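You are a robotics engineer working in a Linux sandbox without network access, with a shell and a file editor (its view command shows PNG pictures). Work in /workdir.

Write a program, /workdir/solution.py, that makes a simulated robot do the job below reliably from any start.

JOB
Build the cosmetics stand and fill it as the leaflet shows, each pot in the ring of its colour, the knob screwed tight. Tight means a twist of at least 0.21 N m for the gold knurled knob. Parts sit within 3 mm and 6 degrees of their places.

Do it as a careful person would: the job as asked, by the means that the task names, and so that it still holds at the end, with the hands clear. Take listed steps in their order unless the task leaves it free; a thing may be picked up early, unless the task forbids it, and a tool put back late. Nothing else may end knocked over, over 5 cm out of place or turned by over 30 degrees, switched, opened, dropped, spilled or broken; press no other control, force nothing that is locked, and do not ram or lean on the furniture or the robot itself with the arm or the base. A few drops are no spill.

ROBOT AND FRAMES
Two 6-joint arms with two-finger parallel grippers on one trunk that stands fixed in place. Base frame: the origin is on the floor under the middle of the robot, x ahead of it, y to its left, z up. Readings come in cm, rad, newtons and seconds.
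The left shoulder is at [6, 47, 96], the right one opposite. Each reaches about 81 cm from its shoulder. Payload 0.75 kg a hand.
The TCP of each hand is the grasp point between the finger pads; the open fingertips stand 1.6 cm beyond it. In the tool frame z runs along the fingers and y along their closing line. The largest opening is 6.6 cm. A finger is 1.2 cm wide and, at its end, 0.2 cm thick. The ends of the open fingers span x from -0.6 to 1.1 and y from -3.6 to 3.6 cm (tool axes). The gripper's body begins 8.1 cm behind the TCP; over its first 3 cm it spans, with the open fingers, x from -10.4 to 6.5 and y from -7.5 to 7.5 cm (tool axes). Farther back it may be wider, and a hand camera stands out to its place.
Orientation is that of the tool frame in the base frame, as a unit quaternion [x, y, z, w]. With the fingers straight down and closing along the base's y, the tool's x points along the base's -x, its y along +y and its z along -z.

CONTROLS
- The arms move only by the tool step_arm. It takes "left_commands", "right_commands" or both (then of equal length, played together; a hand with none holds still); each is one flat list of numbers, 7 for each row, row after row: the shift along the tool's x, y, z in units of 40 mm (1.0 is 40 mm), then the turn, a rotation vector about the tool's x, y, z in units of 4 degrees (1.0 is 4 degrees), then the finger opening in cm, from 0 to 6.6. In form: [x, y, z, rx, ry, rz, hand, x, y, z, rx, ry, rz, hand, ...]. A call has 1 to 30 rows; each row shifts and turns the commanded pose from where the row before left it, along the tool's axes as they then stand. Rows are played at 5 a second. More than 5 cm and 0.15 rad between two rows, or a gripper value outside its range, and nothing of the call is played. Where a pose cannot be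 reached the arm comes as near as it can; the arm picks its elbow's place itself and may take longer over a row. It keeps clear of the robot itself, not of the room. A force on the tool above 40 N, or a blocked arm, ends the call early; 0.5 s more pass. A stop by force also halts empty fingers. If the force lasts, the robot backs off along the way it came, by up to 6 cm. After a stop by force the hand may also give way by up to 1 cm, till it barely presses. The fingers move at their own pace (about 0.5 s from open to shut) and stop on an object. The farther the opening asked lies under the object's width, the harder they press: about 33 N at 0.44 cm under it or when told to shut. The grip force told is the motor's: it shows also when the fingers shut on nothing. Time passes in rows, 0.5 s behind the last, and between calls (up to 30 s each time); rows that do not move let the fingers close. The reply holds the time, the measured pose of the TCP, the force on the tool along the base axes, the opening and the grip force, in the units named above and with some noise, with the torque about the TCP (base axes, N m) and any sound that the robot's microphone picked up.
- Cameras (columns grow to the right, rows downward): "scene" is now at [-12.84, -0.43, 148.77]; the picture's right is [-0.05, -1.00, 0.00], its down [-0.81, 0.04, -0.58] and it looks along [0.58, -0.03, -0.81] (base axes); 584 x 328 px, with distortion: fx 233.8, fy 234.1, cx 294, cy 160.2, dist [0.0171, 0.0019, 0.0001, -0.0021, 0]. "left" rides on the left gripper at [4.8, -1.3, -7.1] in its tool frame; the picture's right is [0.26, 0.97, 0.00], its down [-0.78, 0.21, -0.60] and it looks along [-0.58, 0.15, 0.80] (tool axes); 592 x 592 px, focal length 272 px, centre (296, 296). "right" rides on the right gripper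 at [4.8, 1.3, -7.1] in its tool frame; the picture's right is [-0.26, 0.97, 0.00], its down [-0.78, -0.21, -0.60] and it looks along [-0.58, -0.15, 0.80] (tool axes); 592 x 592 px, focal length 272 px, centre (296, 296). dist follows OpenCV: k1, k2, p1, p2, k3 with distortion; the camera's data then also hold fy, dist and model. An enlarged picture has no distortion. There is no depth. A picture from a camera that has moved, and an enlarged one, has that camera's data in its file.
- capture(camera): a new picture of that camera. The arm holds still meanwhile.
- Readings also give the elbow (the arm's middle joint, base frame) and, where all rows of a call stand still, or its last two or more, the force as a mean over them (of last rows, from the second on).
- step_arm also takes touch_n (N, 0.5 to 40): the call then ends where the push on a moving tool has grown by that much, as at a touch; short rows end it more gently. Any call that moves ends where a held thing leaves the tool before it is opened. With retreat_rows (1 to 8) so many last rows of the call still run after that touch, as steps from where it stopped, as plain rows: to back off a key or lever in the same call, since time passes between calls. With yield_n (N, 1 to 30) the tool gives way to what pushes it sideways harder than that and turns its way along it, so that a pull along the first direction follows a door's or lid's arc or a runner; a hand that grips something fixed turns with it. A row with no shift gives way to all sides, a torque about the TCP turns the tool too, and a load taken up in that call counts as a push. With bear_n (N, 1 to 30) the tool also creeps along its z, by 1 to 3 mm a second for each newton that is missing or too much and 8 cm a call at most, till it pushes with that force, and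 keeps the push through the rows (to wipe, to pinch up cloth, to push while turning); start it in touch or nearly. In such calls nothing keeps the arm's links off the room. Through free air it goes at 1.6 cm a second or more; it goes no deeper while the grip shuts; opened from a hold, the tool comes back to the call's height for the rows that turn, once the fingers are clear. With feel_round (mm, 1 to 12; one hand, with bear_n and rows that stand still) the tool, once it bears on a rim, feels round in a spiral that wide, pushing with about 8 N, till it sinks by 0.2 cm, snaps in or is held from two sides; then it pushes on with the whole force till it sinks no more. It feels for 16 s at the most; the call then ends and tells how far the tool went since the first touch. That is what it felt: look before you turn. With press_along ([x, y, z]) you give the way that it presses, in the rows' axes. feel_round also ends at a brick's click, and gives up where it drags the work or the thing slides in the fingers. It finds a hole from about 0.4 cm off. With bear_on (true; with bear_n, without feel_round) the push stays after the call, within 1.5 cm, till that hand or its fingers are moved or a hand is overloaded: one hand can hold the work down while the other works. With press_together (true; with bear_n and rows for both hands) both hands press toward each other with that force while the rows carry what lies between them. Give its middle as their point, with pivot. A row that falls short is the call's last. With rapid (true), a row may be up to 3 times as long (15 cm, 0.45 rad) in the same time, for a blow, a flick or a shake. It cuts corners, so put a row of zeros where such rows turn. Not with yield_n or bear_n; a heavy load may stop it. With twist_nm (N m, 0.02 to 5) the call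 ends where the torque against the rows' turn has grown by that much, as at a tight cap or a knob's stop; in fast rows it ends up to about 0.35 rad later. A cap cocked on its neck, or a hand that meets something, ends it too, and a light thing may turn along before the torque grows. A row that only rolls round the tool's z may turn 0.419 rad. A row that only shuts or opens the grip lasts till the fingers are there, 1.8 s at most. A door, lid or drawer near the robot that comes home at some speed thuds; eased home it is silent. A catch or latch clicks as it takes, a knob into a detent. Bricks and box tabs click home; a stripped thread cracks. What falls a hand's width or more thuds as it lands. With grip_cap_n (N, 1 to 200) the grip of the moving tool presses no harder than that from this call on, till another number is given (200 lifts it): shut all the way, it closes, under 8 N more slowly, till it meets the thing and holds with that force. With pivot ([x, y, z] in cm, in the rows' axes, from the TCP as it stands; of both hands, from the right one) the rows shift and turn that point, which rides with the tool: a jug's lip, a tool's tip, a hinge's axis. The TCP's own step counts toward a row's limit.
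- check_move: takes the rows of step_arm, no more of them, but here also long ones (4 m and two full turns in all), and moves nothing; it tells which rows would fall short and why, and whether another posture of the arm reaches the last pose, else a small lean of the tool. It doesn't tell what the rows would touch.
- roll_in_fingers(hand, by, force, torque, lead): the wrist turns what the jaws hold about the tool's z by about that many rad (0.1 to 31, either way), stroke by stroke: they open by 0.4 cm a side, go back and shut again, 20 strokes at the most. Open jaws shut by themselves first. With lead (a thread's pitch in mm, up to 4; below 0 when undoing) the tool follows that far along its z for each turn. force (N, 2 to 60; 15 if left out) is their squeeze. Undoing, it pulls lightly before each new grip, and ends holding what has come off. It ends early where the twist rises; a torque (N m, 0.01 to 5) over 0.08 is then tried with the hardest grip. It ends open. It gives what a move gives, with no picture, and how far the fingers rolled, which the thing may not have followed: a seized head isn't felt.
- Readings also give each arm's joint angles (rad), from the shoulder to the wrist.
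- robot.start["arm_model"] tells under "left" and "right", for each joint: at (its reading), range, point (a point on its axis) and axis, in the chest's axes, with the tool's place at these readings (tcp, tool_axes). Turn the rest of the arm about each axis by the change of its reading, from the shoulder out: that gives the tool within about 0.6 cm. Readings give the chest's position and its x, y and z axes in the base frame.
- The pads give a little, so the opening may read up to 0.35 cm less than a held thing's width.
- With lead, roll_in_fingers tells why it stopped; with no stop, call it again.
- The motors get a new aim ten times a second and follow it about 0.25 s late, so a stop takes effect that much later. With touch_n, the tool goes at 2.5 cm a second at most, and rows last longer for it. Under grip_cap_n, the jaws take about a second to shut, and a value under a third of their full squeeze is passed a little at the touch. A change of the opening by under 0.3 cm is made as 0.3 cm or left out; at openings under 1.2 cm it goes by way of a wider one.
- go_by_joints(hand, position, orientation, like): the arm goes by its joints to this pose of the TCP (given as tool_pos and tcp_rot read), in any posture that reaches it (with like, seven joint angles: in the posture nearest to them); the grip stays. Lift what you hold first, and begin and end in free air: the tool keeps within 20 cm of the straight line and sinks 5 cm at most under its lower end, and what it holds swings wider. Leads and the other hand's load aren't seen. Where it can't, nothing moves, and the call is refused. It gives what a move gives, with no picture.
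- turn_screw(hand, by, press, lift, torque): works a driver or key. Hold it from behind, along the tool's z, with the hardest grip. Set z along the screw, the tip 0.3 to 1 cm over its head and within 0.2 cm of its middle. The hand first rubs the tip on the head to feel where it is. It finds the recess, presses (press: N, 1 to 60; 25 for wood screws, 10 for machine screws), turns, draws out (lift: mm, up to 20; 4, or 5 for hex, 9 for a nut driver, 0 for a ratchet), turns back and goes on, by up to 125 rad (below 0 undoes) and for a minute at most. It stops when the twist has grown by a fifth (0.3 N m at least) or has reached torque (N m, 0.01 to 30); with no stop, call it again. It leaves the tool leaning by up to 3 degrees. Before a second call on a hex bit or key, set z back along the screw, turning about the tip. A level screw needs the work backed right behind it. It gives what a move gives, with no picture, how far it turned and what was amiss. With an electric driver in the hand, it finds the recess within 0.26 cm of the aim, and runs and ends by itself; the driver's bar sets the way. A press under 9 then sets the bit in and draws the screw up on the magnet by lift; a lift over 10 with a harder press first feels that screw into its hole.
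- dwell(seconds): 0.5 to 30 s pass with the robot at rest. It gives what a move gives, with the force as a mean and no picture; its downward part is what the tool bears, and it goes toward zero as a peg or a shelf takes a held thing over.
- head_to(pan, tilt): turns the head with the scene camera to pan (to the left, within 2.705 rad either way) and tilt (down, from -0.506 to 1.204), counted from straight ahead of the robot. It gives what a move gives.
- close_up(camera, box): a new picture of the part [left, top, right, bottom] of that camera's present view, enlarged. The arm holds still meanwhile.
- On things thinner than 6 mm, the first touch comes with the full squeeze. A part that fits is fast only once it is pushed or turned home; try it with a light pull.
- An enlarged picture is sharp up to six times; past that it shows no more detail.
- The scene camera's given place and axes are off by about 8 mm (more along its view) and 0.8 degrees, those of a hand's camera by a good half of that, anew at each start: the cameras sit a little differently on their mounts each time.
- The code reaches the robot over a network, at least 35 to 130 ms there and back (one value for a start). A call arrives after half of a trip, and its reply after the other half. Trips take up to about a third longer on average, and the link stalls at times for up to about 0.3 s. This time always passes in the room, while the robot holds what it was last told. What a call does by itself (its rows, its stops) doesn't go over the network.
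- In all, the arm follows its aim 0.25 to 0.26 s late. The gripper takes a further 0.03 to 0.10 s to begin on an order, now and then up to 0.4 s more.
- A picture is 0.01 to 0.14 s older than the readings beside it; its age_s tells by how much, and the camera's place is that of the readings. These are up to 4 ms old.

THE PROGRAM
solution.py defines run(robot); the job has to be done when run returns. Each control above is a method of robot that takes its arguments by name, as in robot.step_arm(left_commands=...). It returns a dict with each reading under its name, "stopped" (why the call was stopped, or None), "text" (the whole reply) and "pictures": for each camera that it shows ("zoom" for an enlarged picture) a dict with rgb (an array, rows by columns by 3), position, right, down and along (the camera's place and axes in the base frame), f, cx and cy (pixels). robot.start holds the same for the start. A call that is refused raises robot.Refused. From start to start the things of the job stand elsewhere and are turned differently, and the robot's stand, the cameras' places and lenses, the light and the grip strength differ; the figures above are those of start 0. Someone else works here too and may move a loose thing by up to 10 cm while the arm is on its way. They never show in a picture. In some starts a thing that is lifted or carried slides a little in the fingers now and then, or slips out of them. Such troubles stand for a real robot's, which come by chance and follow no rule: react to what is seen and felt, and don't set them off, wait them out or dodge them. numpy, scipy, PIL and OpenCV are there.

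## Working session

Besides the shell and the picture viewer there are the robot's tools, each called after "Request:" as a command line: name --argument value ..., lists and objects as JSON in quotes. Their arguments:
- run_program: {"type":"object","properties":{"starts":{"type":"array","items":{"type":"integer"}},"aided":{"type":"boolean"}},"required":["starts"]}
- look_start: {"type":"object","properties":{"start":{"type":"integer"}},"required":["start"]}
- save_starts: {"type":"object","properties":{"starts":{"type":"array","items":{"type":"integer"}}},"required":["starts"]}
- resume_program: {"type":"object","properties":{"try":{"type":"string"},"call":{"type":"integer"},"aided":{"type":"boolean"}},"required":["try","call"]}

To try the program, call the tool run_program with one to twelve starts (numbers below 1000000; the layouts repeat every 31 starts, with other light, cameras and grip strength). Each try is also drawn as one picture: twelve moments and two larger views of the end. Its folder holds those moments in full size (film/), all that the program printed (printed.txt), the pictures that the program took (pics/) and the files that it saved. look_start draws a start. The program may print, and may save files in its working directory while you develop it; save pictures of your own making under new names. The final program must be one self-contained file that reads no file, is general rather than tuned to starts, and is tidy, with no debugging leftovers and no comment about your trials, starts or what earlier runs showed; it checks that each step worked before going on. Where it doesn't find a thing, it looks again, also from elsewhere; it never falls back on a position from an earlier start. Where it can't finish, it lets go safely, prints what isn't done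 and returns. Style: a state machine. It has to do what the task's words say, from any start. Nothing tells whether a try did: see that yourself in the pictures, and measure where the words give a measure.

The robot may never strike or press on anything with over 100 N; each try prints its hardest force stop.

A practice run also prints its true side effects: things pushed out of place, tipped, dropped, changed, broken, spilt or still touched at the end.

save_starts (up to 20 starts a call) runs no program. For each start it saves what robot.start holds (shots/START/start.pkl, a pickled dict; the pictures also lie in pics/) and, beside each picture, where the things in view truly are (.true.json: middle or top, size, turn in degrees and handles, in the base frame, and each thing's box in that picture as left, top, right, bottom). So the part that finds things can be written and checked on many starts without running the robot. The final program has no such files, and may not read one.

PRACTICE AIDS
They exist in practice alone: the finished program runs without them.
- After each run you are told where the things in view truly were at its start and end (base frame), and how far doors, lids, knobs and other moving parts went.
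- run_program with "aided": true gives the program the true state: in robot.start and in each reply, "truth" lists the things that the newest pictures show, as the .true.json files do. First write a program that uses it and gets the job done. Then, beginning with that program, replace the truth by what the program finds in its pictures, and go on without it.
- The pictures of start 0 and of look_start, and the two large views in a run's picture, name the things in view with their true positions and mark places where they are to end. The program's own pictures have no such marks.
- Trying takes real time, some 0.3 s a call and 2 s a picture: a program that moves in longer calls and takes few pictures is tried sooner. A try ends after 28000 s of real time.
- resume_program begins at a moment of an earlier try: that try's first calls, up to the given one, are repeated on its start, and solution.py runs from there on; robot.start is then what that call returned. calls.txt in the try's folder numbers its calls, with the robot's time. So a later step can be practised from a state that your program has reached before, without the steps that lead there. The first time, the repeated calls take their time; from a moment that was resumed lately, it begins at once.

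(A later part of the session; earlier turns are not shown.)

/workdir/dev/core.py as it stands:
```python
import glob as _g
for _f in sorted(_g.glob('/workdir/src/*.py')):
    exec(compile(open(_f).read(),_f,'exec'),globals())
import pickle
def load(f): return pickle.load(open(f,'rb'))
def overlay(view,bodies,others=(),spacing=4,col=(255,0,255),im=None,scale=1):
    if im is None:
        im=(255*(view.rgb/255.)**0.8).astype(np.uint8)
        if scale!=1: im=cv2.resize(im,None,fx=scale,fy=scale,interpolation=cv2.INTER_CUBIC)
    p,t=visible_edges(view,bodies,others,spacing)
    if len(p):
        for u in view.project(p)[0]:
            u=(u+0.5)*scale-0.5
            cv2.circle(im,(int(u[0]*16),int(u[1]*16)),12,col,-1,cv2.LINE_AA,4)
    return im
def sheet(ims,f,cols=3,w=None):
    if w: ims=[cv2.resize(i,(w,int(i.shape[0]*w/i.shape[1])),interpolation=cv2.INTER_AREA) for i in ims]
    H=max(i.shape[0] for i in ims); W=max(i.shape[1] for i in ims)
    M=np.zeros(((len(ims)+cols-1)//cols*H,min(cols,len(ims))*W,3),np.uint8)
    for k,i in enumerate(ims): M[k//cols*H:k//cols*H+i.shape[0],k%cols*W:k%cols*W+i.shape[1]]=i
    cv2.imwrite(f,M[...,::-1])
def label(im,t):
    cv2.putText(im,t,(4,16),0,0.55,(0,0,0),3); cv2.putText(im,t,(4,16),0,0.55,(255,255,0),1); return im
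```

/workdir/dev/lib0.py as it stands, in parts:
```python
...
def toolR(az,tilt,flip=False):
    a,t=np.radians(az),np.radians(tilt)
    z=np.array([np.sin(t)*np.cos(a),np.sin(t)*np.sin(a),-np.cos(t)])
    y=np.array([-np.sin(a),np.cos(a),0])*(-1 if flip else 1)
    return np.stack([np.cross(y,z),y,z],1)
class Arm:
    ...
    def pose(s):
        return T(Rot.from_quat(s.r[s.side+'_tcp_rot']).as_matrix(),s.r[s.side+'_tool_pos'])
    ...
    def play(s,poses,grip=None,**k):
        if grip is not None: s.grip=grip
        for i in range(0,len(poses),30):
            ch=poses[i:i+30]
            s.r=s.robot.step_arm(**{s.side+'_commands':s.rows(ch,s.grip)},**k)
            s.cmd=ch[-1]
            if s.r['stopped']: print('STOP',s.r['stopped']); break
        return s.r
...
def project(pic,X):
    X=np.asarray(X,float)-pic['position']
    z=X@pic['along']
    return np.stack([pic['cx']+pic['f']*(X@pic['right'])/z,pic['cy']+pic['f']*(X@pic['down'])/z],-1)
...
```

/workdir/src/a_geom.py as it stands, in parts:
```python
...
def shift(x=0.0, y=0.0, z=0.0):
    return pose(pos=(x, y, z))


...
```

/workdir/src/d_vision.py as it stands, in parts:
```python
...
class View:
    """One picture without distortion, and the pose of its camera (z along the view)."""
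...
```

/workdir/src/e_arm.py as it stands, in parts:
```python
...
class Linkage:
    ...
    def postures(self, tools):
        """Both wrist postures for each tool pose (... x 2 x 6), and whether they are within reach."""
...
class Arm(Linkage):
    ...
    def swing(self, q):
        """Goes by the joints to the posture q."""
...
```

View /workdir/v/a.png

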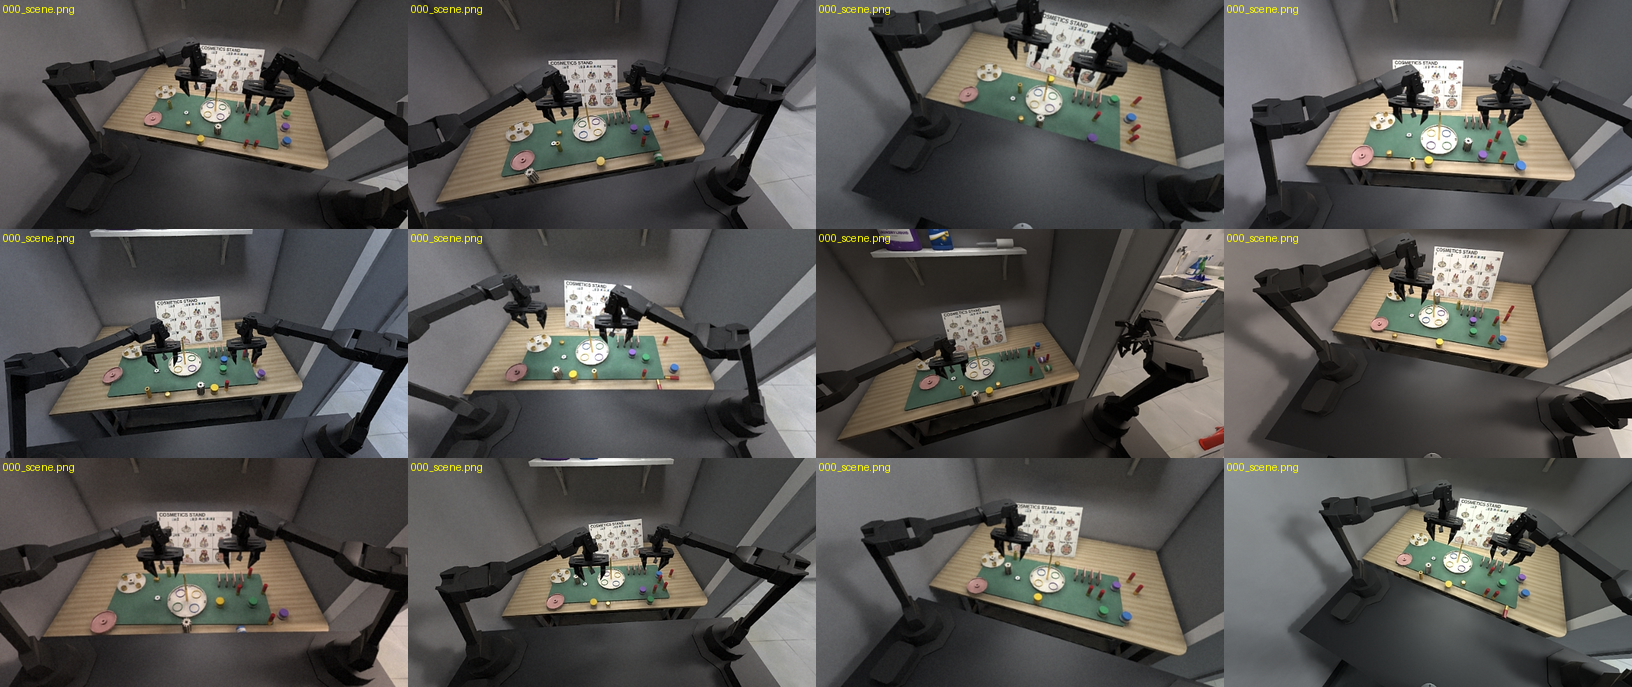

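```bash
cd /workdir; python3 - <<'E'
import pickle
for n in ('s_f','s_z','l03_f','l03_z'):
    d=pickle.load(open(f'/workdir/runs/008_start4/{n}.pkl','rb')); print({k:v for k,v in d.items() if k not in('rgb','tool','q')},d['rgb'].shape)
E
cat > solution.py <<'E'
import sys; sys.path.insert(0,'/workdir/dev')
from core import *
from lib0 import toolR
def run(robot):
    rd=dict(robot.start); L=Arm(robot,'left',rd); R=Arm(robot,'right',rd)
    for A in (L,R):
        up=max(0,105-A.pose[2,3])
        if up>0: A.play([shift(z=up*k/3)@A.aim for k in (1,2,3)])
        A.swing(A.postures(pose(toolR(0,0),[30,47*A.hand,106]))[0][0])
    robot.head_to(pan=0,tilt=0.9)
    f=robot.capture(camera='scene')['pictures']['scene']; v=View(f)
    u=v.project([(x,y,z) for x in (19,80) for y in (-56,60) for z in (74,82)])[0]
    lo,hi=np.maximum(u.min(0),0),np.minimum(u.max(0),(584,328)); print(lo,hi)
    pics=[]
    for j in range(2):
        for i in range(3):
            a=lo+(hi-lo)*(i/3,j/2)-3; b=lo+(hi-lo)*((i+1)/3,(j+1)/2)+3
            pics.append(robot.close_up(camera='scene',box=[float(x) for x in (*np.maximum(a,0),*np.minimum(b,(584,328)))])['pictures']['zoom'])
    pickle.dump(dict(full=f,tiles=pics,left=robot.capture(camera='left')['pictures']['left']),open('survey.pk','wb'))
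E
```

```text
{'position': array([-12.5 ,  -0.  , 149.18]), 'right': array([ 2.e-04, -1.e+00,  0.e+00]), 'down': array([-7.835e-01, -2.000e-04, -6.213e-01]), 'along': array([ 6.213e-01,  1.000e-04, -7.835e-01]), 'f': 200.3, 'cx': 294.0, 'cy': 160.2, 'fy': 200.5, 'dist': array([ 0.0171,  0.0019,  0.0001, -0.0021,  0.    ]), 'model': 'radial', 'age_s': 0.088} (328, 584, 3)
{'position': array([-12.5 ,  -0.  , 149.18]), 'right': array([ 2.e-04, -1.e+00,  0.e+00]), 'down': array([-7.835e-01, -2.000e-04, -6.213e-01]), 'along': array([ 6.213e-01,  2.000e-04, -7.835e-01]), 'f': 994.7, 'cx': 354.4, 'cy': 218.5, 'age_s': 0.098} (327, 584, 3)
{'position': array([ 36.33,  22.66, 104.53]), 'right': array([ 0.7282,  0.6755, -0.1158]), 'down': array([ 0.42  , -0.3063,  0.8543]), 'along': array([ 0.5416, -0.6707, -0.5067]), 'f': 271.9, 'cx': 296.0, 'cy': 296.0, 'age_s': 0.092, 'w': 6.6} (592, 592, 3)
{'position': array([ 36.33,  22.66, 104.54]), 'right': array([ 0.7282,  0.6755, -0.1157]), 'down': array([ 0.4198, -0.3061,  0.8544]), 'along': array([ 0.5418, -0.6708, -0.5064]), 'f': 791.3, 'cx': 285.8, 'cy': 648.9, 'age_s': 0.098, 'w': 6.6} (592, 592, 3)
```

Request:
run_program --starts '[2,8,9,10,13,15,17,19]'

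```text
start 2: the program ran to its end; ended at 7 s after 13 calls; force stops 0; side effects: none; picture: runs/012_start2/film.png
truly, at the start (base frame, cm): cream stand foot middle [51.2, 2.1, 85.3], turned 2.0 degrees; grooved cream column middle [27.5, 29.4, 77.5], turned 82.0 degrees; small green pot middle [26.3, -29.6, 76.0], turned -93.0 degrees; pink divider middle [55.0, -9.2, 78.0], turned 0.0 degrees; red lipstick middle [59.1, -31.0, 78.6], turned -153.0 degrees; small blue pot middle [43.0, -28.9, 77.1], turned -54.0 degrees; pink divider middle [55.0, -13.2, 78.0], turned 0.0 degrees; red lipstick middle [43.7, -40.6, 77.6], turned 52.0 degrees; small yellow pot middle [28.9, -1.5, 76.6], turned -176.0 degrees; pink divider middle [55.0, -17.2, 78.0], turned 0.0 degrees; red lipstick middle [54.3, -37.2, 75.0], turned 178.0 degrees; small purple pot middle [44.9, -22.0, 77.1], turned -55.0 degrees; pink divider middle [55.0, -21.2, 78.0], turned 0.0 degrees; red lipstick middle [35.0, -24.4, 78.6], turned 148.0 degrees; cream lipstick tray middle [56.9, 41.3, 76.3], turned 105.0 degrees; gold spacer middle [40.0, 18.2, 78.3], turned 146.0 degrees
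truly, at the end (base frame, cm): cream stand foot middle [51.2, 2.1, 85.3], turned 2.0 degrees; grooved cream column middle [27.5, 29.4, 77.5], turned 82.0 degrees; small green pot middle [26.3, -29.6, 76.0], turned -93.0 degrees; pink divider middle [55.0, -9.2, 78.0], turned 0.0 degrees; red lipstick middle [59.1, -31.0, 78.6], turned -153.0 degrees; small blue pot middle [43.0, -28.9, 77.1], turned -54.0 degrees; pink divider middle [55.0, -13.2, 78.0], turned 0.0 degrees; red lipstick middle [43.7, -40.6, 77.6], turned 52.0 degrees; small yellow pot middle [28.9, -1.5, 76.6], turned -176.0 degrees; pink divider middle [55.0, -17.2, 78.0], turned 0.0 degrees; red lipstick middle [54.3, -37.2, 75.0], turned 178.0 degrees; small purple pot middle [44.9, -22.0, 77.1], turned -55.0 degrees; pink divider middle [55.0, -21.2, 78.0], turned 0.0 degrees; red lipstick middle [35.0, -24.4, 78.6], turned 148.0 degrees; cream lipstick tray middle [56.9, 41.3, 76.3], turned 105.0 degrees; gold spacer middle [40.0, 18.2, 78.3], turned 146.0 degrees
[93.91718755 92.83808168] [479.19695491 227.45172805]

start 8: the program ran to its end; ended at 8 s after 13 calls; force stops 0; side effects: none; picture: runs/012_start8/film.png
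truly, at the start (base frame, cm): cream stand foot middle [58.0, 5.8, 85.3], turned -90.0 degrees; grooved cream column middle [38.9, -2.0, 77.5], turned 91.0 degrees; small green pot middle [50.2, -15.3, 77.1], turned -76.0 degrees; pink divider middle [65.0, -9.2, 78.0], turned 0.0 degrees; red lipstick middle [54.1, -34.8, 77.6], turned 169.0 degrees; small blue pot middle [57.0, -17.0, 77.1], turned 81.0 degrees; pink divider middle [65.0, -13.2, 78.0], turned 0.0 degrees; red lipstick middle [58.9, -29.6, 78.6], turned 92.0 degrees; small yellow pot middle [38.7, -8.9, 76.1], turned -16.0 degrees; pink divider middle [65.0, -17.2, 78.0], turned 0.0 degrees; red lipstick middle [39.3, -15.2, 77.6], turned -119.0 degrees; small purple pot middle [45.5, -35.2, 76.6], turned -25.0 degrees; pink divider middle [65.0, -21.2, 78.0], turned 0.0 degrees; red lipstick middle [66.4, -40.4, 77.6], turned 131.0 degrees; cream lipstick tray middle [72.5, 37.7, 76.2], turned -102.0 degrees; gold spacer middle [39.5, 23.7, 77.3], turned 171.0 degrees
truly, at the end (base frame, cm): cream stand foot middle [58.0, 5.8, 85.3], turned -90.0 degrees; grooved cream column middle [38.9, -2.0, 77.5], turned 91.0 degrees; small green pot middle [50.2, -15.3, 77.1], turned -76.0 degrees; pink divider middle [65.0, -9.2, 78.0], turned 0.0 degrees; red lipstick middle [54.1, -34.8, 77.6], turned 169.0 degrees; small blue pot middle [57.0, -17.0, 77.1], turned 81.0 degrees; pink divider middle [65.0, -13.2, 78.0], turned 0.0 degrees; red lipstick middle [58.9, -29.6, 78.6], turned 92.0 degrees; small yellow pot middle [38.7, -8.9, 76.1], turned -16.0 degrees; pink divider middle [65.0, -17.2, 78.0], turned 0.0 degrees; red lipstick middle [39.3, -15.2, 77.6], turned -119.0 degrees; small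 purple pot middle [45.5, -35.2, 76.6], turned -25.0 degrees; pink divider middle [65.0, -21.2, 78.0], turned 0.0 degrees; red lipstick middle [66.4, -40.4, 77.6], turned 131.0 degrees; cream lipstick tray middle [72.5, 37.7, 76.2], turned -102.0 degrees; gold spacer middle [39.5, 23.7, 77.3], turned 171.0 degrees
[87.98667021 90.60820186] [485.75552748 229.45446696]

start 9: the program ran to its end; ended at 8 s after 13 calls; force stops 0; side effects: none; picture: runs/012_start9/film.png
truly, at the start (base frame, cm): cream stand foot middle [44.0, 12.3, 85.3], turned -90.0 degrees; grooved cream column middle [28.8, 28.3, 78.5], turned -139.0 degrees; small green pot middle [38.3, -18.0, 77.1], turned 36.0 degrees; pink divider middle [51.1, -2.7, 78.0], turned 0.0 degrees; red lipstick middle [27.8, -15.5, 78.6], turned 85.0 degrees; small blue pot middle [32.5, -32.5, 76.1], turned -159.0 degrees; pink divider middle [51.1, -6.7, 78.0], turned 0.0 degrees; red lipstick middle [27.7, -30.5, 75.0], turned 177.0 degrees; small yellow pot middle [27.8, 20.3, 77.1], turned 73.0 degrees; pink divider middle [51.1, -10.7, 78.0], turned 0.0 degrees; red lipstick middle [50.9, -31.6, 77.6], turned -26.0 degrees; small purple pot middle [41.7, -10.7, 77.1], turned -154.0 degrees; pink divider middle [51.1, -14.7, 78.0], turned 0.0 degrees; red lipstick middle [22.8, -23.1, 75.0], turned -88.0 degrees; cream lipstick tray middle [51.1, 45.7, 76.3], turned -155.0 degrees; gold spacer middle [28.1, 9.4, 78.3], turned -80.0 degrees
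truly, at the end (base frame, cm): cream stand foot middle [44.0, 12.3, 85.3], turned -90.0 degrees; grooved cream column middle [28.8, 28.3, 78.5], turned -139.0 degrees; small green pot middle [38.3, -18.0, 77.1], turned 36.0 degrees; pink divider middle [51.1, -2.7, 78.0], turned 0.0 degrees; red lipstick middle [27.8, -15.5, 78.6], turned 85.0 degrees; small blue pot middle [32.5, -32.5, 76.1], turned -159.0 degrees; pink divider middle [51.1, -6.7, 78.0], turned 0.0 degrees; red lipstick middle [27.7, -30.5, 75.0], turned 177.0 degrees; small yellow pot middle [27.8, 20.3, 77.1], turned 73.0 degrees; pink divider middle [51.1, -10.7, 78.0], turned 0.0 degrees; red lipstick middle [50.9, -31.6, 77.6], turned -26.0 degrees; small purple pot middle [41.7, -10.7, 77.1], turned -154.0 degrees; pink divider middle [51.1, -14.7, 78.0], turned 0.0 degrees; red lipstick middle [22.8, -23.1, 75.0], turned -88.0 degrees; cream lipstick tray middle [51.1, 45.7, 76.3], turned -155.0 degrees; gold spacer middle [28.1, 9.4, 78.3], turned -80.0 degrees
[108.00444754  97.55836725] [466.17693785 222.61066293]

start 10: the program ran to its end; ended at 8 s after 13 calls; force stops 0; side effects: none; picture: runs/012_start10/film.png
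truly, at the start (base frame, cm): cream stand foot middle [58.0, 5.8, 85.3], turned -90.0 degrees; grooved cream column middle [37.0, 8.8, 77.5], turned 29.0 degrees; small green pot middle [46.7, -37.6, 76.0], turned -178.0 degrees; pink divider middle [65.0, -9.2, 78.0], turned 0.0 degrees; red lipstick middle [53.7, -40.1, 77.6], turned -112.0 degrees; small blue pot middle [70.0, -38.9, 76.1], turned 58.0 degrees; pink divider middle [65.0, -13.2, 78.0], turned 0.0 degrees; red lipstick middle [62.6, -33.0, 78.6], turned 75.0 degrees; small yellow pot middle [39.0, 1.6, 76.1], turned -5.0 degrees; pink divider middle [65.0, -17.2, 78.0], turned 0.0 degrees; red lipstick middle [60.7, -28.7, 78.6], turned -45.0 degrees; small purple pot middle [54.9, -36.6, 76.0], turned -2.0 degrees; pink divider middle [65.0, -21.2, 78.0], turned 0.0 degrees; red lipstick middle [45.3, -25.0, 78.6], turned 102.0 degrees; cream lipstick tray middle [72.8, 38.8, 76.2], turned -5.0 degrees; gold spacer middle [42.5, 15.8, 78.3], turned -177.0 degrees
truly, at the end (base frame, cm): cream stand foot middle [58.0, 5.8, 85.3], turned -90.0 degrees; grooved cream column middle [37.0, 8.8, 77.5], turned 29.0 degrees; small green pot middle [46.7, -37.6, 76.0], turned -178.0 degrees; pink divider middle [65.0, -9.2, 78.0], turned 0.0 degrees; red lipstick middle [53.7, -40.1, 77.6], turned -112.0 degrees; small blue pot middle [70.0, -38.9, 76.1], turned 58.0 degrees; pink divider middle [65.0, -13.2, 78.0], turned 0.0 degrees; red lipstick middle [62.6, -33.0, 78.6], turned 75.0 degrees; small yellow pot middle [39.0, 1.6, 76.1], turned -5.0 degrees; pink divider middle [65.0, -17.2, 78.0], turned 0.0 degrees; red lipstick middle [60.7, -28.7, 78.6], turned -45.0 degrees; small purple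 pot middle [54.9, -36.6, 76.0], turned -2.0 degrees; pink divider middle [65.0, -21.2, 78.0], turned 0.0 degrees; red lipstick middle [45.3, -25.0, 78.6], turned 102.0 degrees; cream lipstick tray middle [72.8, 38.8, 76.2], turned -5.0 degrees; gold spacer middle [42.5, 15.8, 78.3], turned -177.0 degrees
[116.43040623 100.01893767] [459.03681279 219.57023044]

start 13: the program crashed; ended at 4 s after 3 calls; force stops 1, the hardest at 40 N; side effects: none; picture: runs/012_start13/film.png
truly, at the start (base frame, cm): cream stand foot middle [51.8, 13.8, 85.3], turned -2.0 degrees; grooved cream column middle [66.1, 14.4, 78.5], turned -4.0 degrees; small green pot middle [43.4, -11.0, 77.1], turned -146.0 degrees; pink divider middle [60.5, -3.3, 78.0], turned 0.0 degrees; red lipstick middle [39.2, -21.0, 78.6], turned -55.0 degrees; small blue pot middle [41.3, -27.0, 77.1], turned 89.0 degrees; pink divider middle [60.5, -7.3, 78.0], turned 0.0 degrees; red lipstick middle [57.4, -30.1, 77.6], turned 155.0 degrees; small yellow pot middle [32.8, 6.8, 76.1], turned 56.0 degrees; pink divider middle [60.5, -11.3, 78.0], turned 0.0 degrees; red lipstick middle [53.3, -23.5, 78.6], turned -134.0 degrees; small purple pot middle [51.8, -10.4, 77.1], turned -49.0 degrees; pink divider middle [60.5, -15.3, 78.0], turned 0.0 degrees; red lipstick middle [65.1, -33.1, 77.6], turned -41.0 degrees; cream lipstick tray middle [68.0, 43.5, 76.3], turned 73.0 degrees; gold spacer middle [62.7, -0.4, 78.3], turned 76.0 degrees
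truly, at the end (base frame, cm): cream stand foot middle [51.8, 13.8, 85.3], turned -2.0 degrees; grooved cream column middle [66.1, 14.4, 78.5], turned -4.0 degrees; small green pot middle [43.4, -11.0, 77.1], turned -146.0 degrees; pink divider middle [60.5, -3.3, 78.0], turned 0.0 degrees; red lipstick middle [39.2, -21.0, 78.6], turned -55.0 degrees; small blue pot middle [41.3, -27.0, 77.1], turned 89.0 degrees; pink divider middle [60.5, -7.3, 78.0], turned 0.0 degrees; red lipstick middle [57.4, -30.1, 77.6], turned 155.0 degrees; small yellow pot middle [32.8, 6.8, 76.1], turned 56.0 degrees; pink divider middle [60.5, -11.3, 78.0], turned 0.0 degrees; red lipstick middle [53.3, -23.5, 78.6], turned -134.0 degrees; small purple pot middle [51.8, -10.4, 77.1], turned -49.0 degrees; pink divider middle [60.5, -15.3, 78.0], turned 0.0 degrees; red lipstick middle [65.1, -33.1, 77.6], turned -41.0 degrees; cream lipstick tray middle [68.0, 43.5, 76.3], turned 73.0 degrees; gold spacer middle [62.7, -0.4, 78.3], turned 76.0 degrees
Traceback (most recent call last):
  File "solution.py", line 9, in run
    A.swing(A.postures(pose(toolR(0,0),[30,47*A.hand,106]))[0][0])
    ~~~~~~~^^^^^^^^^^^^^^^^^^^^^^^^^^^^^^^^^^^^^^^^^^^^^^^^^^^^^^^
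  File "/workdir/src/e_arm.py", line 126, in swing
    raise Trouble(f"the {self.side} arm stopped: {reply['stopped']}")
core.Trouble: the right arm stopped: stopped (right hand): the force on the tool passed its limit at 40 N (the readings are from after the stop); the commanded pose is now the measured one

start 15: the program ran to its end; ended at 6 s after 12 calls; force stops 0; side effects: none; picture: runs/012_start15/film.png
truly, at the start (base frame, cm): cream stand foot middle [37.6, 7.8, 85.3], turned 84.0 degrees; grooved cream column middle [23.7, 7.1, 77.5], turned -11.0 degrees; small green pot middle [35.1, -23.8, 77.1], turned -42.0 degrees; pink divider middle [49.5, -8.5, 78.0], turned -1.0 degrees; red lipstick middle [42.0, -30.8, 78.6], turned -105.0 degrees; small blue pot middle [21.0, -16.4, 76.0], turned 97.0 degrees; pink divider middle [49.4, -12.5, 78.0], turned -1.0 degrees; red lipstick middle [41.6, -17.8, 78.6], turned -83.0 degrees; small yellow pot middle [35.3, -8.1, 77.1], turned 53.0 degrees; pink divider middle [49.3, -16.5, 78.0], turned -1.0 degrees; red lipstick middle [25.7, -29.8, 78.6], turned -109.0 degrees; small purple pot middle [29.3, -36.9, 76.1], turned -149.0 degrees; pink divider middle [49.3, -20.5, 78.0], turned -1.0 degrees; red lipstick middle [53.1, -25.6, 78.6], turned 157.0 degrees; cream lipstick tray middle [50.0, 38.1, 76.3], turned 103.0 degrees; gold spacer middle [54.9, 18.8, 78.3], turned 74.0 degrees
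truly, at the end (base frame, cm): cream stand foot middle [37.6, 7.8, 85.3], turned 84.0 degrees; grooved cream column middle [23.7, 7.1, 77.5], turned -11.0 degrees; small green pot middle [35.1, -23.8, 77.1], turned -42.0 degrees; pink divider middle [49.5, -8.5, 78.0], turned -1.0 degrees; red lipstick middle [42.0, -30.8, 78.6], turned -105.0 degrees; small blue pot middle [21.0, -16.4, 76.0], turned 97.0 degrees; pink divider middle [49.4, -12.5, 78.0], turned -1.0 degrees; red lipstick middle [41.6, -17.8, 78.6], turned -83.0 degrees; small yellow pot middle [35.3, -8.1, 77.1], turned 53.0 degrees; pink divider middle [49.3, -16.5, 78.0], turned -1.0 degrees; red lipstick middle [25.7, -29.8, 78.6], turned -109.0 degrees; small purple pot middle [29.3, -36.9, 76.1], turned -149.0 degrees; pink divider middle [49.3, -20.5, 78.0], turned -1.0 degrees; red lipstick middle [53.1, -25.6, 78.6], turned 157.0 degrees; cream lipstick tray middle [50.0, 38.1, 76.3], turned 103.0 degrees; gold spacer middle [54.9, 18.8, 78.3], turned 74.0 degrees
[81.01919753 88.42081435] [492.49664501 232.1892438 ]

start 17: the program ran to its end; ended at 6 s after 12 calls; force stops 0; side effects: none; picture: runs/012_start17/film.png
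truly, at the start (base frame, cm): cream stand foot middle [53.2, -1.3, 85.3], turned 79.0 degrees; grooved cream column middle [51.8, 22.0, 78.5], turned -116.0 degrees; small green pot middle [33.9, -24.5, 76.1], turned 38.0 degrees; pink divider middle [60.0, -14.2, 78.0], turned 0.0 degrees; red lipstick middle [42.2, -35.8, 78.6], turned -41.0 degrees; small blue pot middle [54.0, -35.4, 77.1], turned -5.0 degrees; pink divider middle [60.0, -18.2, 78.0], turned 0.0 degrees; red lipstick middle [48.5, -34.3, 78.6], turned 68.0 degrees; small yellow pot middle [34.2, 10.0, 76.6], turned -180.0 degrees; pink divider middle [60.0, -22.2, 78.0], turned 0.0 degrees; red lipstick middle [54.4, -44.2, 77.6], turned -11.0 degrees; small purple pot middle [40.8, -21.1, 77.1], turned -54.0 degrees; pink divider middle [60.0, -26.2, 78.0], turned 0.0 degrees; red lipstick middle [40.4, -28.6, 78.6], turned -52.0 degrees; cream lipstick tray middle [58.8, 35.4, 76.3], turned -14.0 degrees; gold spacer middle [64.9, 14.6, 78.3], turned 8.0 degrees
truly, at the end (base frame, cm): cream stand foot middle [53.2, -1.3, 85.3], turned 79.0 degrees; grooved cream column middle [51.8, 22.0, 78.5], turned -116.0 degrees; small green pot middle [33.9, -24.5, 76.1], turned 38.0 degrees; pink divider middle [60.0, -14.2, 78.0], turned 0.0 degrees; red lipstick middle [42.2, -35.8, 78.6], turned -41.0 degrees; small blue pot middle [54.0, -35.4, 77.1], turned -5.0 degrees; pink divider middle [60.0, -18.2, 78.0], turned 0.0 degrees; red lipstick middle [48.5, -34.3, 78.6], turned 68.0 degrees; small yellow pot middle [34.2, 10.0, 76.6], turned -180.0 degrees; pink divider middle [60.0, -22.2, 78.0], turned 0.0 degrees; red lipstick middle [54.4, -44.2, 77.6], turned -11.0 degrees; small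 purple pot middle [40.8, -21.1, 77.1], turned -54.0 degrees; pink divider middle [60.0, -26.2, 78.0], turned 0.0 degrees; red lipstick middle [40.4, -28.6, 78.6], turned -52.0 degrees; cream lipstick tray middle [58.8, 35.4, 76.3], turned -14.0 degrees; gold spacer middle [64.9, 14.6, 78.3], turned 8.0 degrees
[126.85987937 104.00888711] [448.55784175 216.36990309]

start 19: the program ran to its end; ended at 7 s after 12 calls; force stops 0; side effects: none; picture: runs/012_start19/film.png
truly, at the start (base frame, cm): cream stand foot middle [48.0, 10.8, 85.3], turned -90.0 degrees; grooved cream column middle [33.6, 25.5, 78.5], turned 152.0 degrees; small green pot middle [42.4, -18.1, 77.1], turned 77.0 degrees; pink divider middle [55.0, -4.2, 78.0], turned 0.0 degrees; red lipstick middle [26.8, -23.0, 75.0], turned 84.0 degrees; small blue pot middle [41.5, -30.9, 76.1], turned 98.0 degrees; pink divider middle [55.0, -8.2, 78.0], turned 0.0 degrees; red lipstick middle [32.2, -15.6, 78.6], turned 175.0 degrees; small yellow pot middle [28.9, 10.2, 76.6], turned 24.0 degrees; pink divider middle [55.0, -12.2, 78.0], turned 0.0 degrees; red lipstick middle [47.1, -10.5, 78.6], turned -116.0 degrees; small purple pot middle [50.9, -28.0, 77.1], turned 121.0 degrees; pink divider middle [55.0, -16.2, 78.0], turned 0.0 degrees; red lipstick middle [31.7, -10.8, 78.6], turned -43.0 degrees; cream lipstick tray middle [57.6, 44.8, 76.3], turned -37.0 degrees; gold spacer middle [27.6, 27.8, 77.3], turned 63.0 degrees
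truly, at the end (base frame, cm): cream stand foot middle [48.0, 10.8, 85.3], turned -90.0 degrees; grooved cream column middle [33.6, 25.5, 78.5], turned 152.0 degrees; small green pot middle [42.4, -18.1, 77.1], turned 77.0 degrees; red lipstick middle [26.8, -23.0, 75.0], turned 84.0 degrees; small blue pot middle [41.5, -30.9, 76.1], turned 98.0 degrees; pink divider middle [55.0, -8.2, 78.0], turned 0.0 degrees; red lipstick middle [32.2, -15.6, 78.6], turned 175.0 degrees; small yellow pot middle [28.9, 10.2, 76.6], turned 24.0 degrees; pink divider middle [55.0, -12.2, 78.0], turned 0.0 degrees; red lipstick middle [47.1, -10.5, 78.6], turned -116.0 degrees; small purple pot middle [50.9, -28.0, 77.1], turned 121.0 degrees; pink divider middle [55.0, -16.2, 78.0], turned 0.0 degrees; red lipstick middle [31.7, -10.8, 78.6], turned -43.0 degrees; cream lipstick tray middle [57.6, 44.8, 76.3], turned -37.0 degrees; gold spacer middle [27.6, 27.8, 77.3], turned 63.0 degrees; pink top dish middle [35.5, 44.6, 75.8], turned -40.0 degrees
[126.50910359 103.9136701 ] [448.89740025 216.45557658]
```

```bash
cd /workdir; ls runs/012_start13/film; cat runs/012_start13/calls.txt; cat > dev/mosaic.py <<'E'
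from core import *
def mosaic(tiles):
    f=np.mean([t['f'] for t in tiles])
    lo=np.min([-np.array([t['cx'],t['cy']])/t['f'] for t in tiles],0); hi=np.max([(np.array(t['rgb'].shape[1::-1])-(t['cx'],t['cy']))/t['f'] for t in tiles],0)
    size=((hi-lo)*f).astype(int); out=np.zeros((size[1],size[0],3),np.uint8)
    for t in tiles:
        s=f/t['f']; o=(0.5-np.array([t['cx'],t['cy']]))*s-lo*f-0.5
        cv2.warpAffine(t['rgb'],np.array([[s,0,o[0]],[0,s,o[1]]]),tuple(size),out,cv2.INTER_LINEAR,cv2.BORDER_TRANSPARENT)
    return dict(tiles[0],rgb=out,f=f,cx=-lo[0]*f,cy=-lo[1]*f)
E
cd dev; python3 - <<'E'
from mosaic import *
ims=[label(mosaic(load(f'../runs/012_start{s}/survey.pk')['tiles'])['rgb'],str(s)) for s in (2,10,15)]
print([i.shape for i in ims]); sheet(ims,'../v/a.png',1)
E
```

```text
00_0s.png
01_0s.png
02_0s.png
03_0s.png
04_0s.png
05_0s.png
06_4s.png
07_4s.png
08_4s.png
09_4s.png
10_4s.png
11_4s.png
1 1.8 s go_by_joints
2 3.0 s step_arm
3 4.2 s go_by_joints
[(625, 1698, 3), (623, 1692, 3), (626, 1702, 3)]
```

View /workdir/runs/012_start13/film.png

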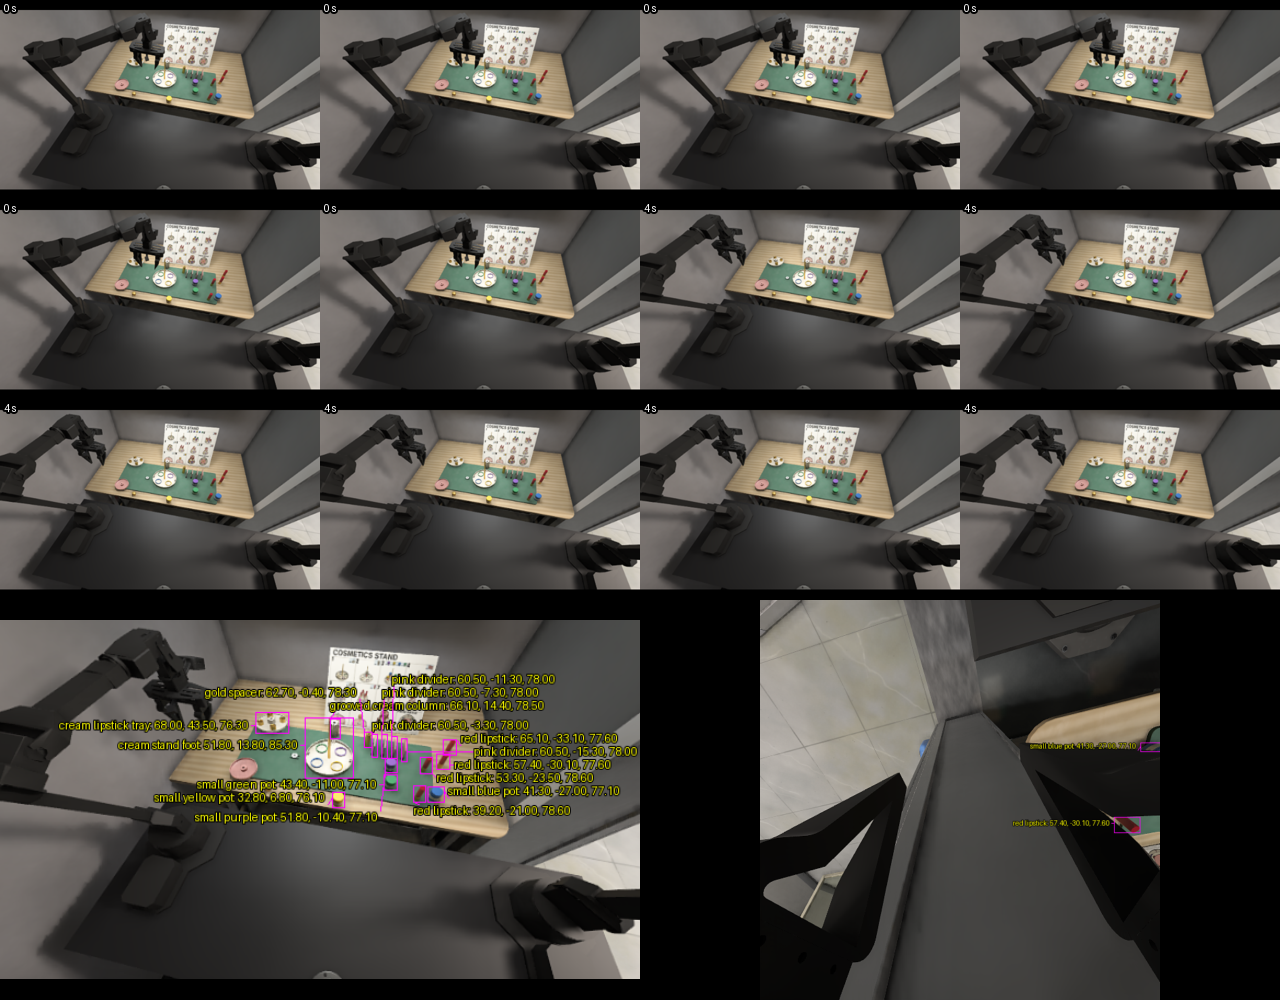

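View /workdir/v/a.png

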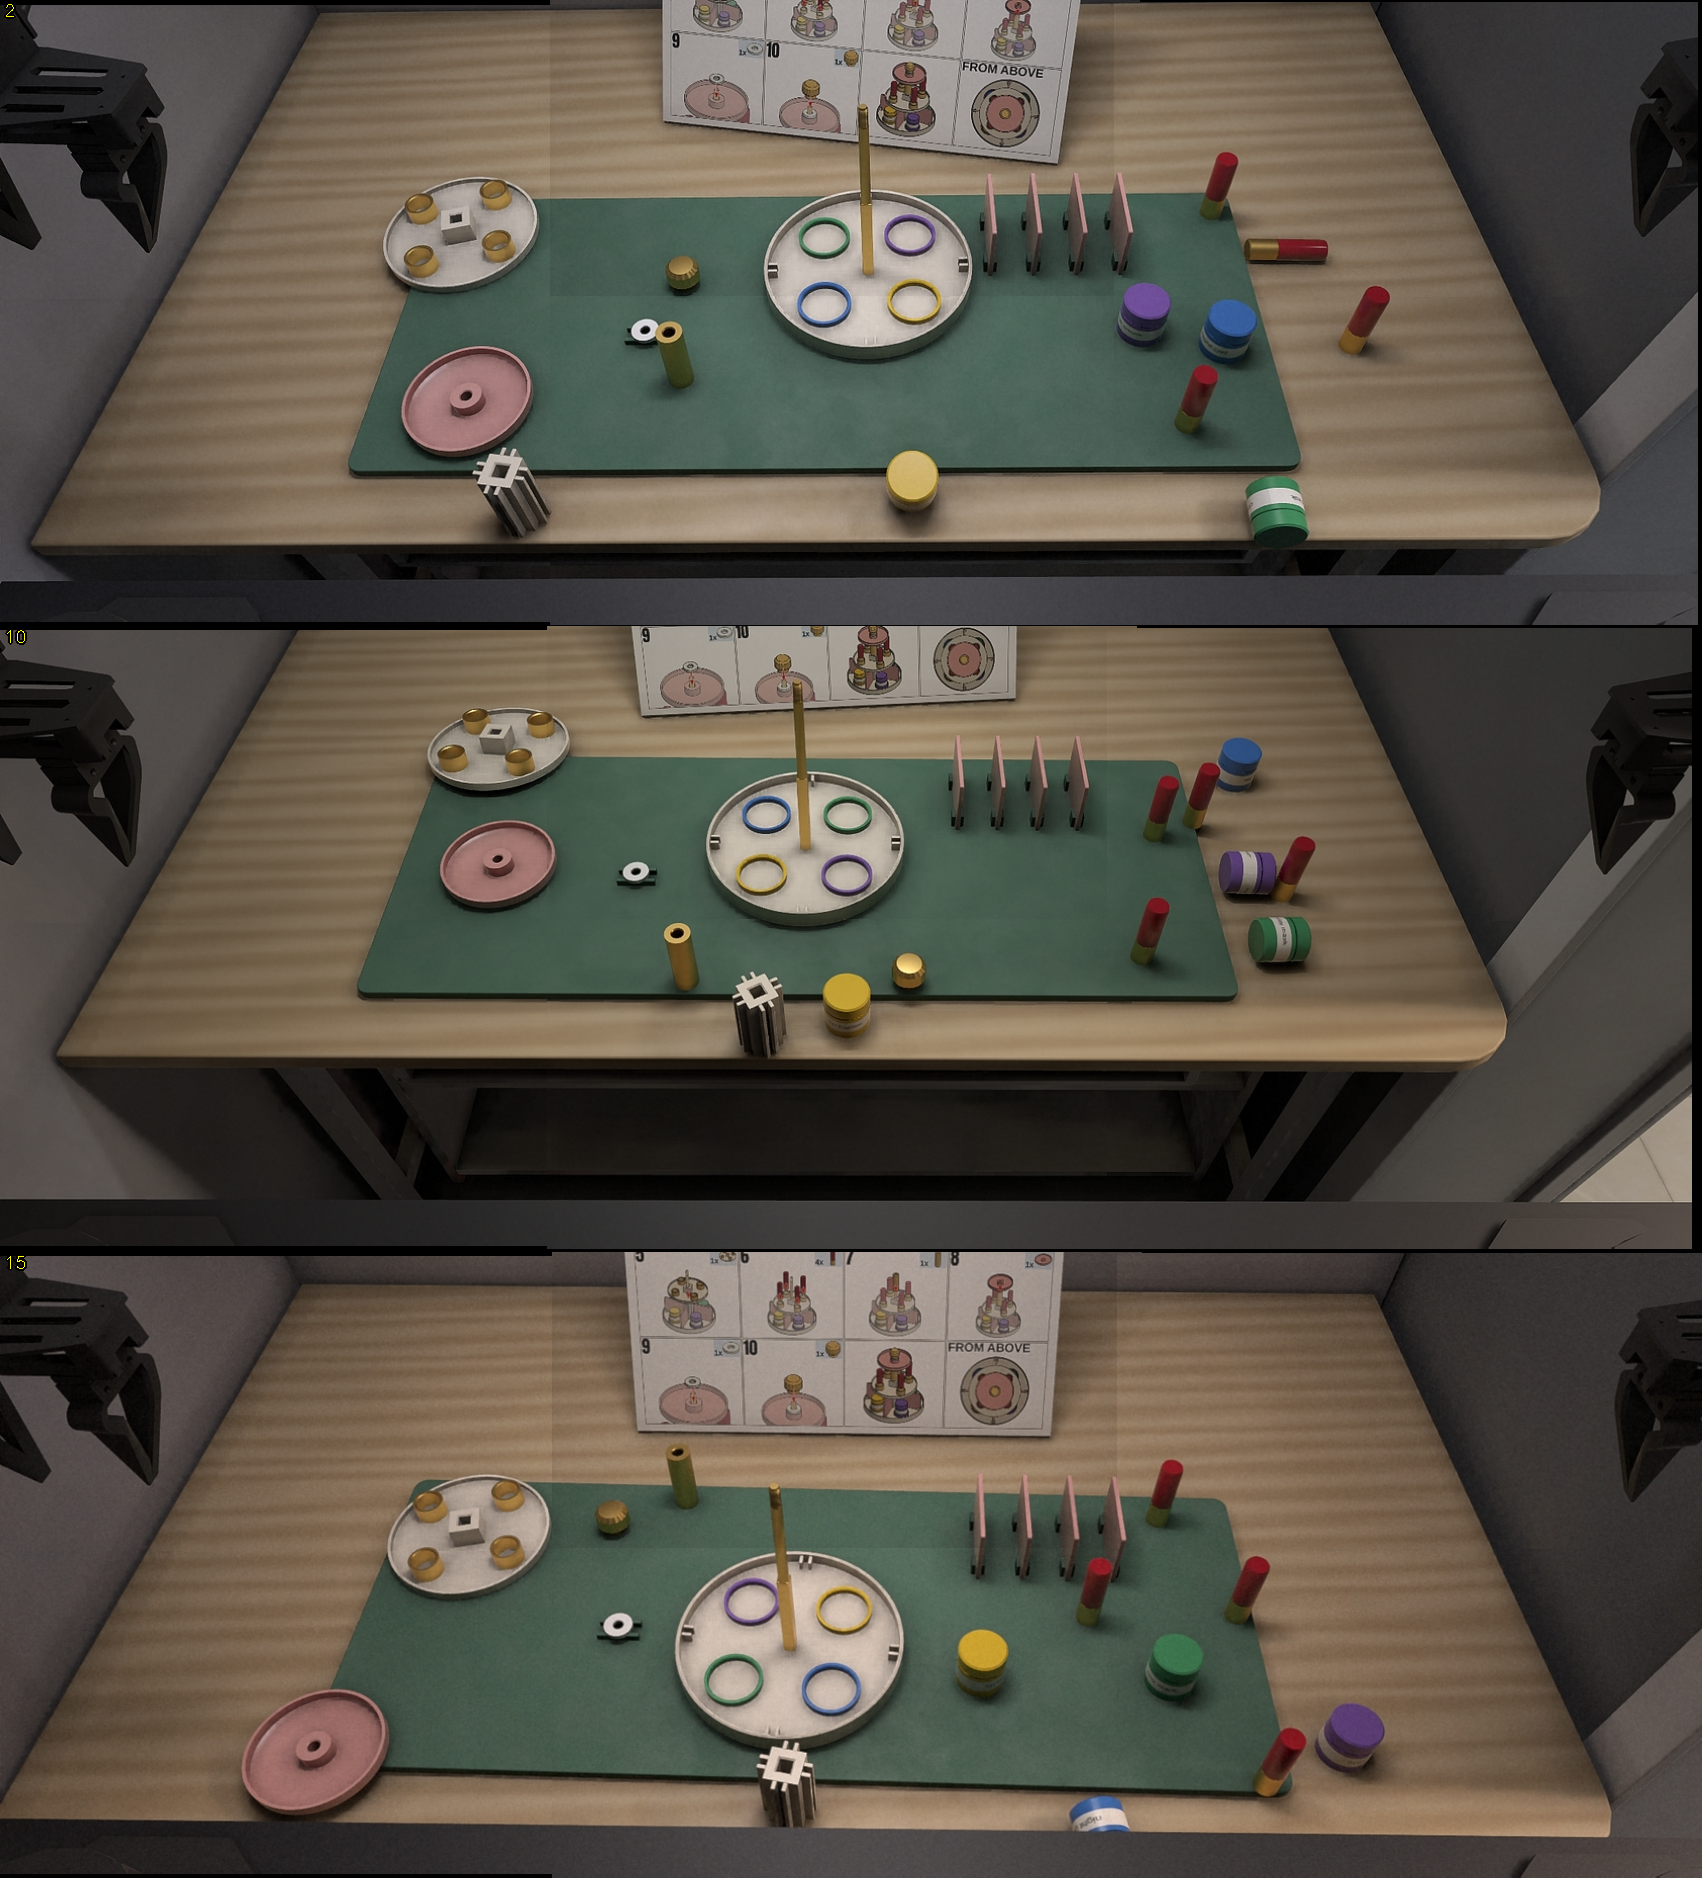

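```bash
cd /workdir/dev
python3 - <<'E'
from mosaic import *
ims=[]
for s in (2,8,9,10,15,17,19):
    v=View(mosaic(load(f'../runs/012_start{s}/survey.pk')['tiles']))
    X,Y=np.meshgrid(np.arange(100,10,-.2),np.arange(80,-70,-.2),indexing='ij')
    def rect(z):
        u=v.project(np.stack([X,Y,X*0+z],-1))[0].astype(np.float32); return cv2.remap(v.rgb,u[...,0],u[...,1],cv2.INTER_LINEAR)
    a=rect(75).astype(float); m=((a[...,1]>a[...,0]*1.2)&(a[...,1]>a[...,2]*1.02)).astype(np.uint8)
    m=cv2.morphologyEx(m,cv2.MORPH_OPEN,np.ones((3,3)))
    def box(m):
        c=max(cv2.findContours(m,0,2)[0],key=cv2.contourArea); b=cv2.boxPoints(cv2.minAreaRect(c)); return np.c_[100-b[:,1]*.2,80-b[:,0]*.2]
    b=box(m); a=rect(74).astype(float); w=((a[...,0]>a[...,2]*1.35)&(a[...,0]>60)).astype(np.uint8)|m
    t=box(cv2.morphologyEx(w,cv2.MORPH_OPEN,np.ones((5,5))))
    print(s,'mat',b.min(0).round(1),b.max(0).round(1),'table',t.min(0).round(1),t.max(0).round(1),'rel',(t.min(0)-b.mean(0)).round(1),(t.max(0)-b.mean(0)).round(1))
    ims.append(label(rect(74),str(s)))
sheet(ims[:6],'../v/a.png',3,560)
ims=[]
for s in (0,10,13,18,9,15):
    d=load(f'../shots/{s}/start.pkl'); ims.append(label((255*(d['pictures']['right']['rgb']/255)**.6).astype(np.uint8),str(s)))
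sheet(ims[:4],'../v/b.png',4,420)
E
```

```text
2 mat [ 29.7 -34.7] [61.5 42.9] table [ 24.1 -59.8] [94.4 66.6] rel [-21.5 -63.9] [48.8 62.5]
8 mat [ 40.9 -34. ] [73.3 43.9] table [ 38.6 -57. ] [83.8 43.6] rel [-18.5 -62. ] [26.7 38.6]
9 mat [ 26.8 -28.1] [59.3 50.8] table [ 21.9 -30.5] [70.8 52.1] rel [-21.2 -41.9] [27.8 40.7]
10 mat [ 40.  -31.6] [70.4 44.8] table [ 33.3 -55.3] [95.9 69. ] rel [-21.9 -61.9] [40.7 62.4]
15 mat [ 24.1 -32.7] [55.5  9.9] table [ 20.8 -57.2] [88.5 67.4] rel [-19.  -45.8] [48.7 78.8]
17 mat [ 33.4 -38.8] [67.  38.2] table [ 30.  -62.6] [95.  61.2] rel [-20.2 -62.3] [44.8 61.5]
19 mat [ 30.6 -28. ] [61.2 48.8] table [ 24.  -51.6] [93.2 72.2] rel [-21.9 -62. ] [47.3 61.8]
```

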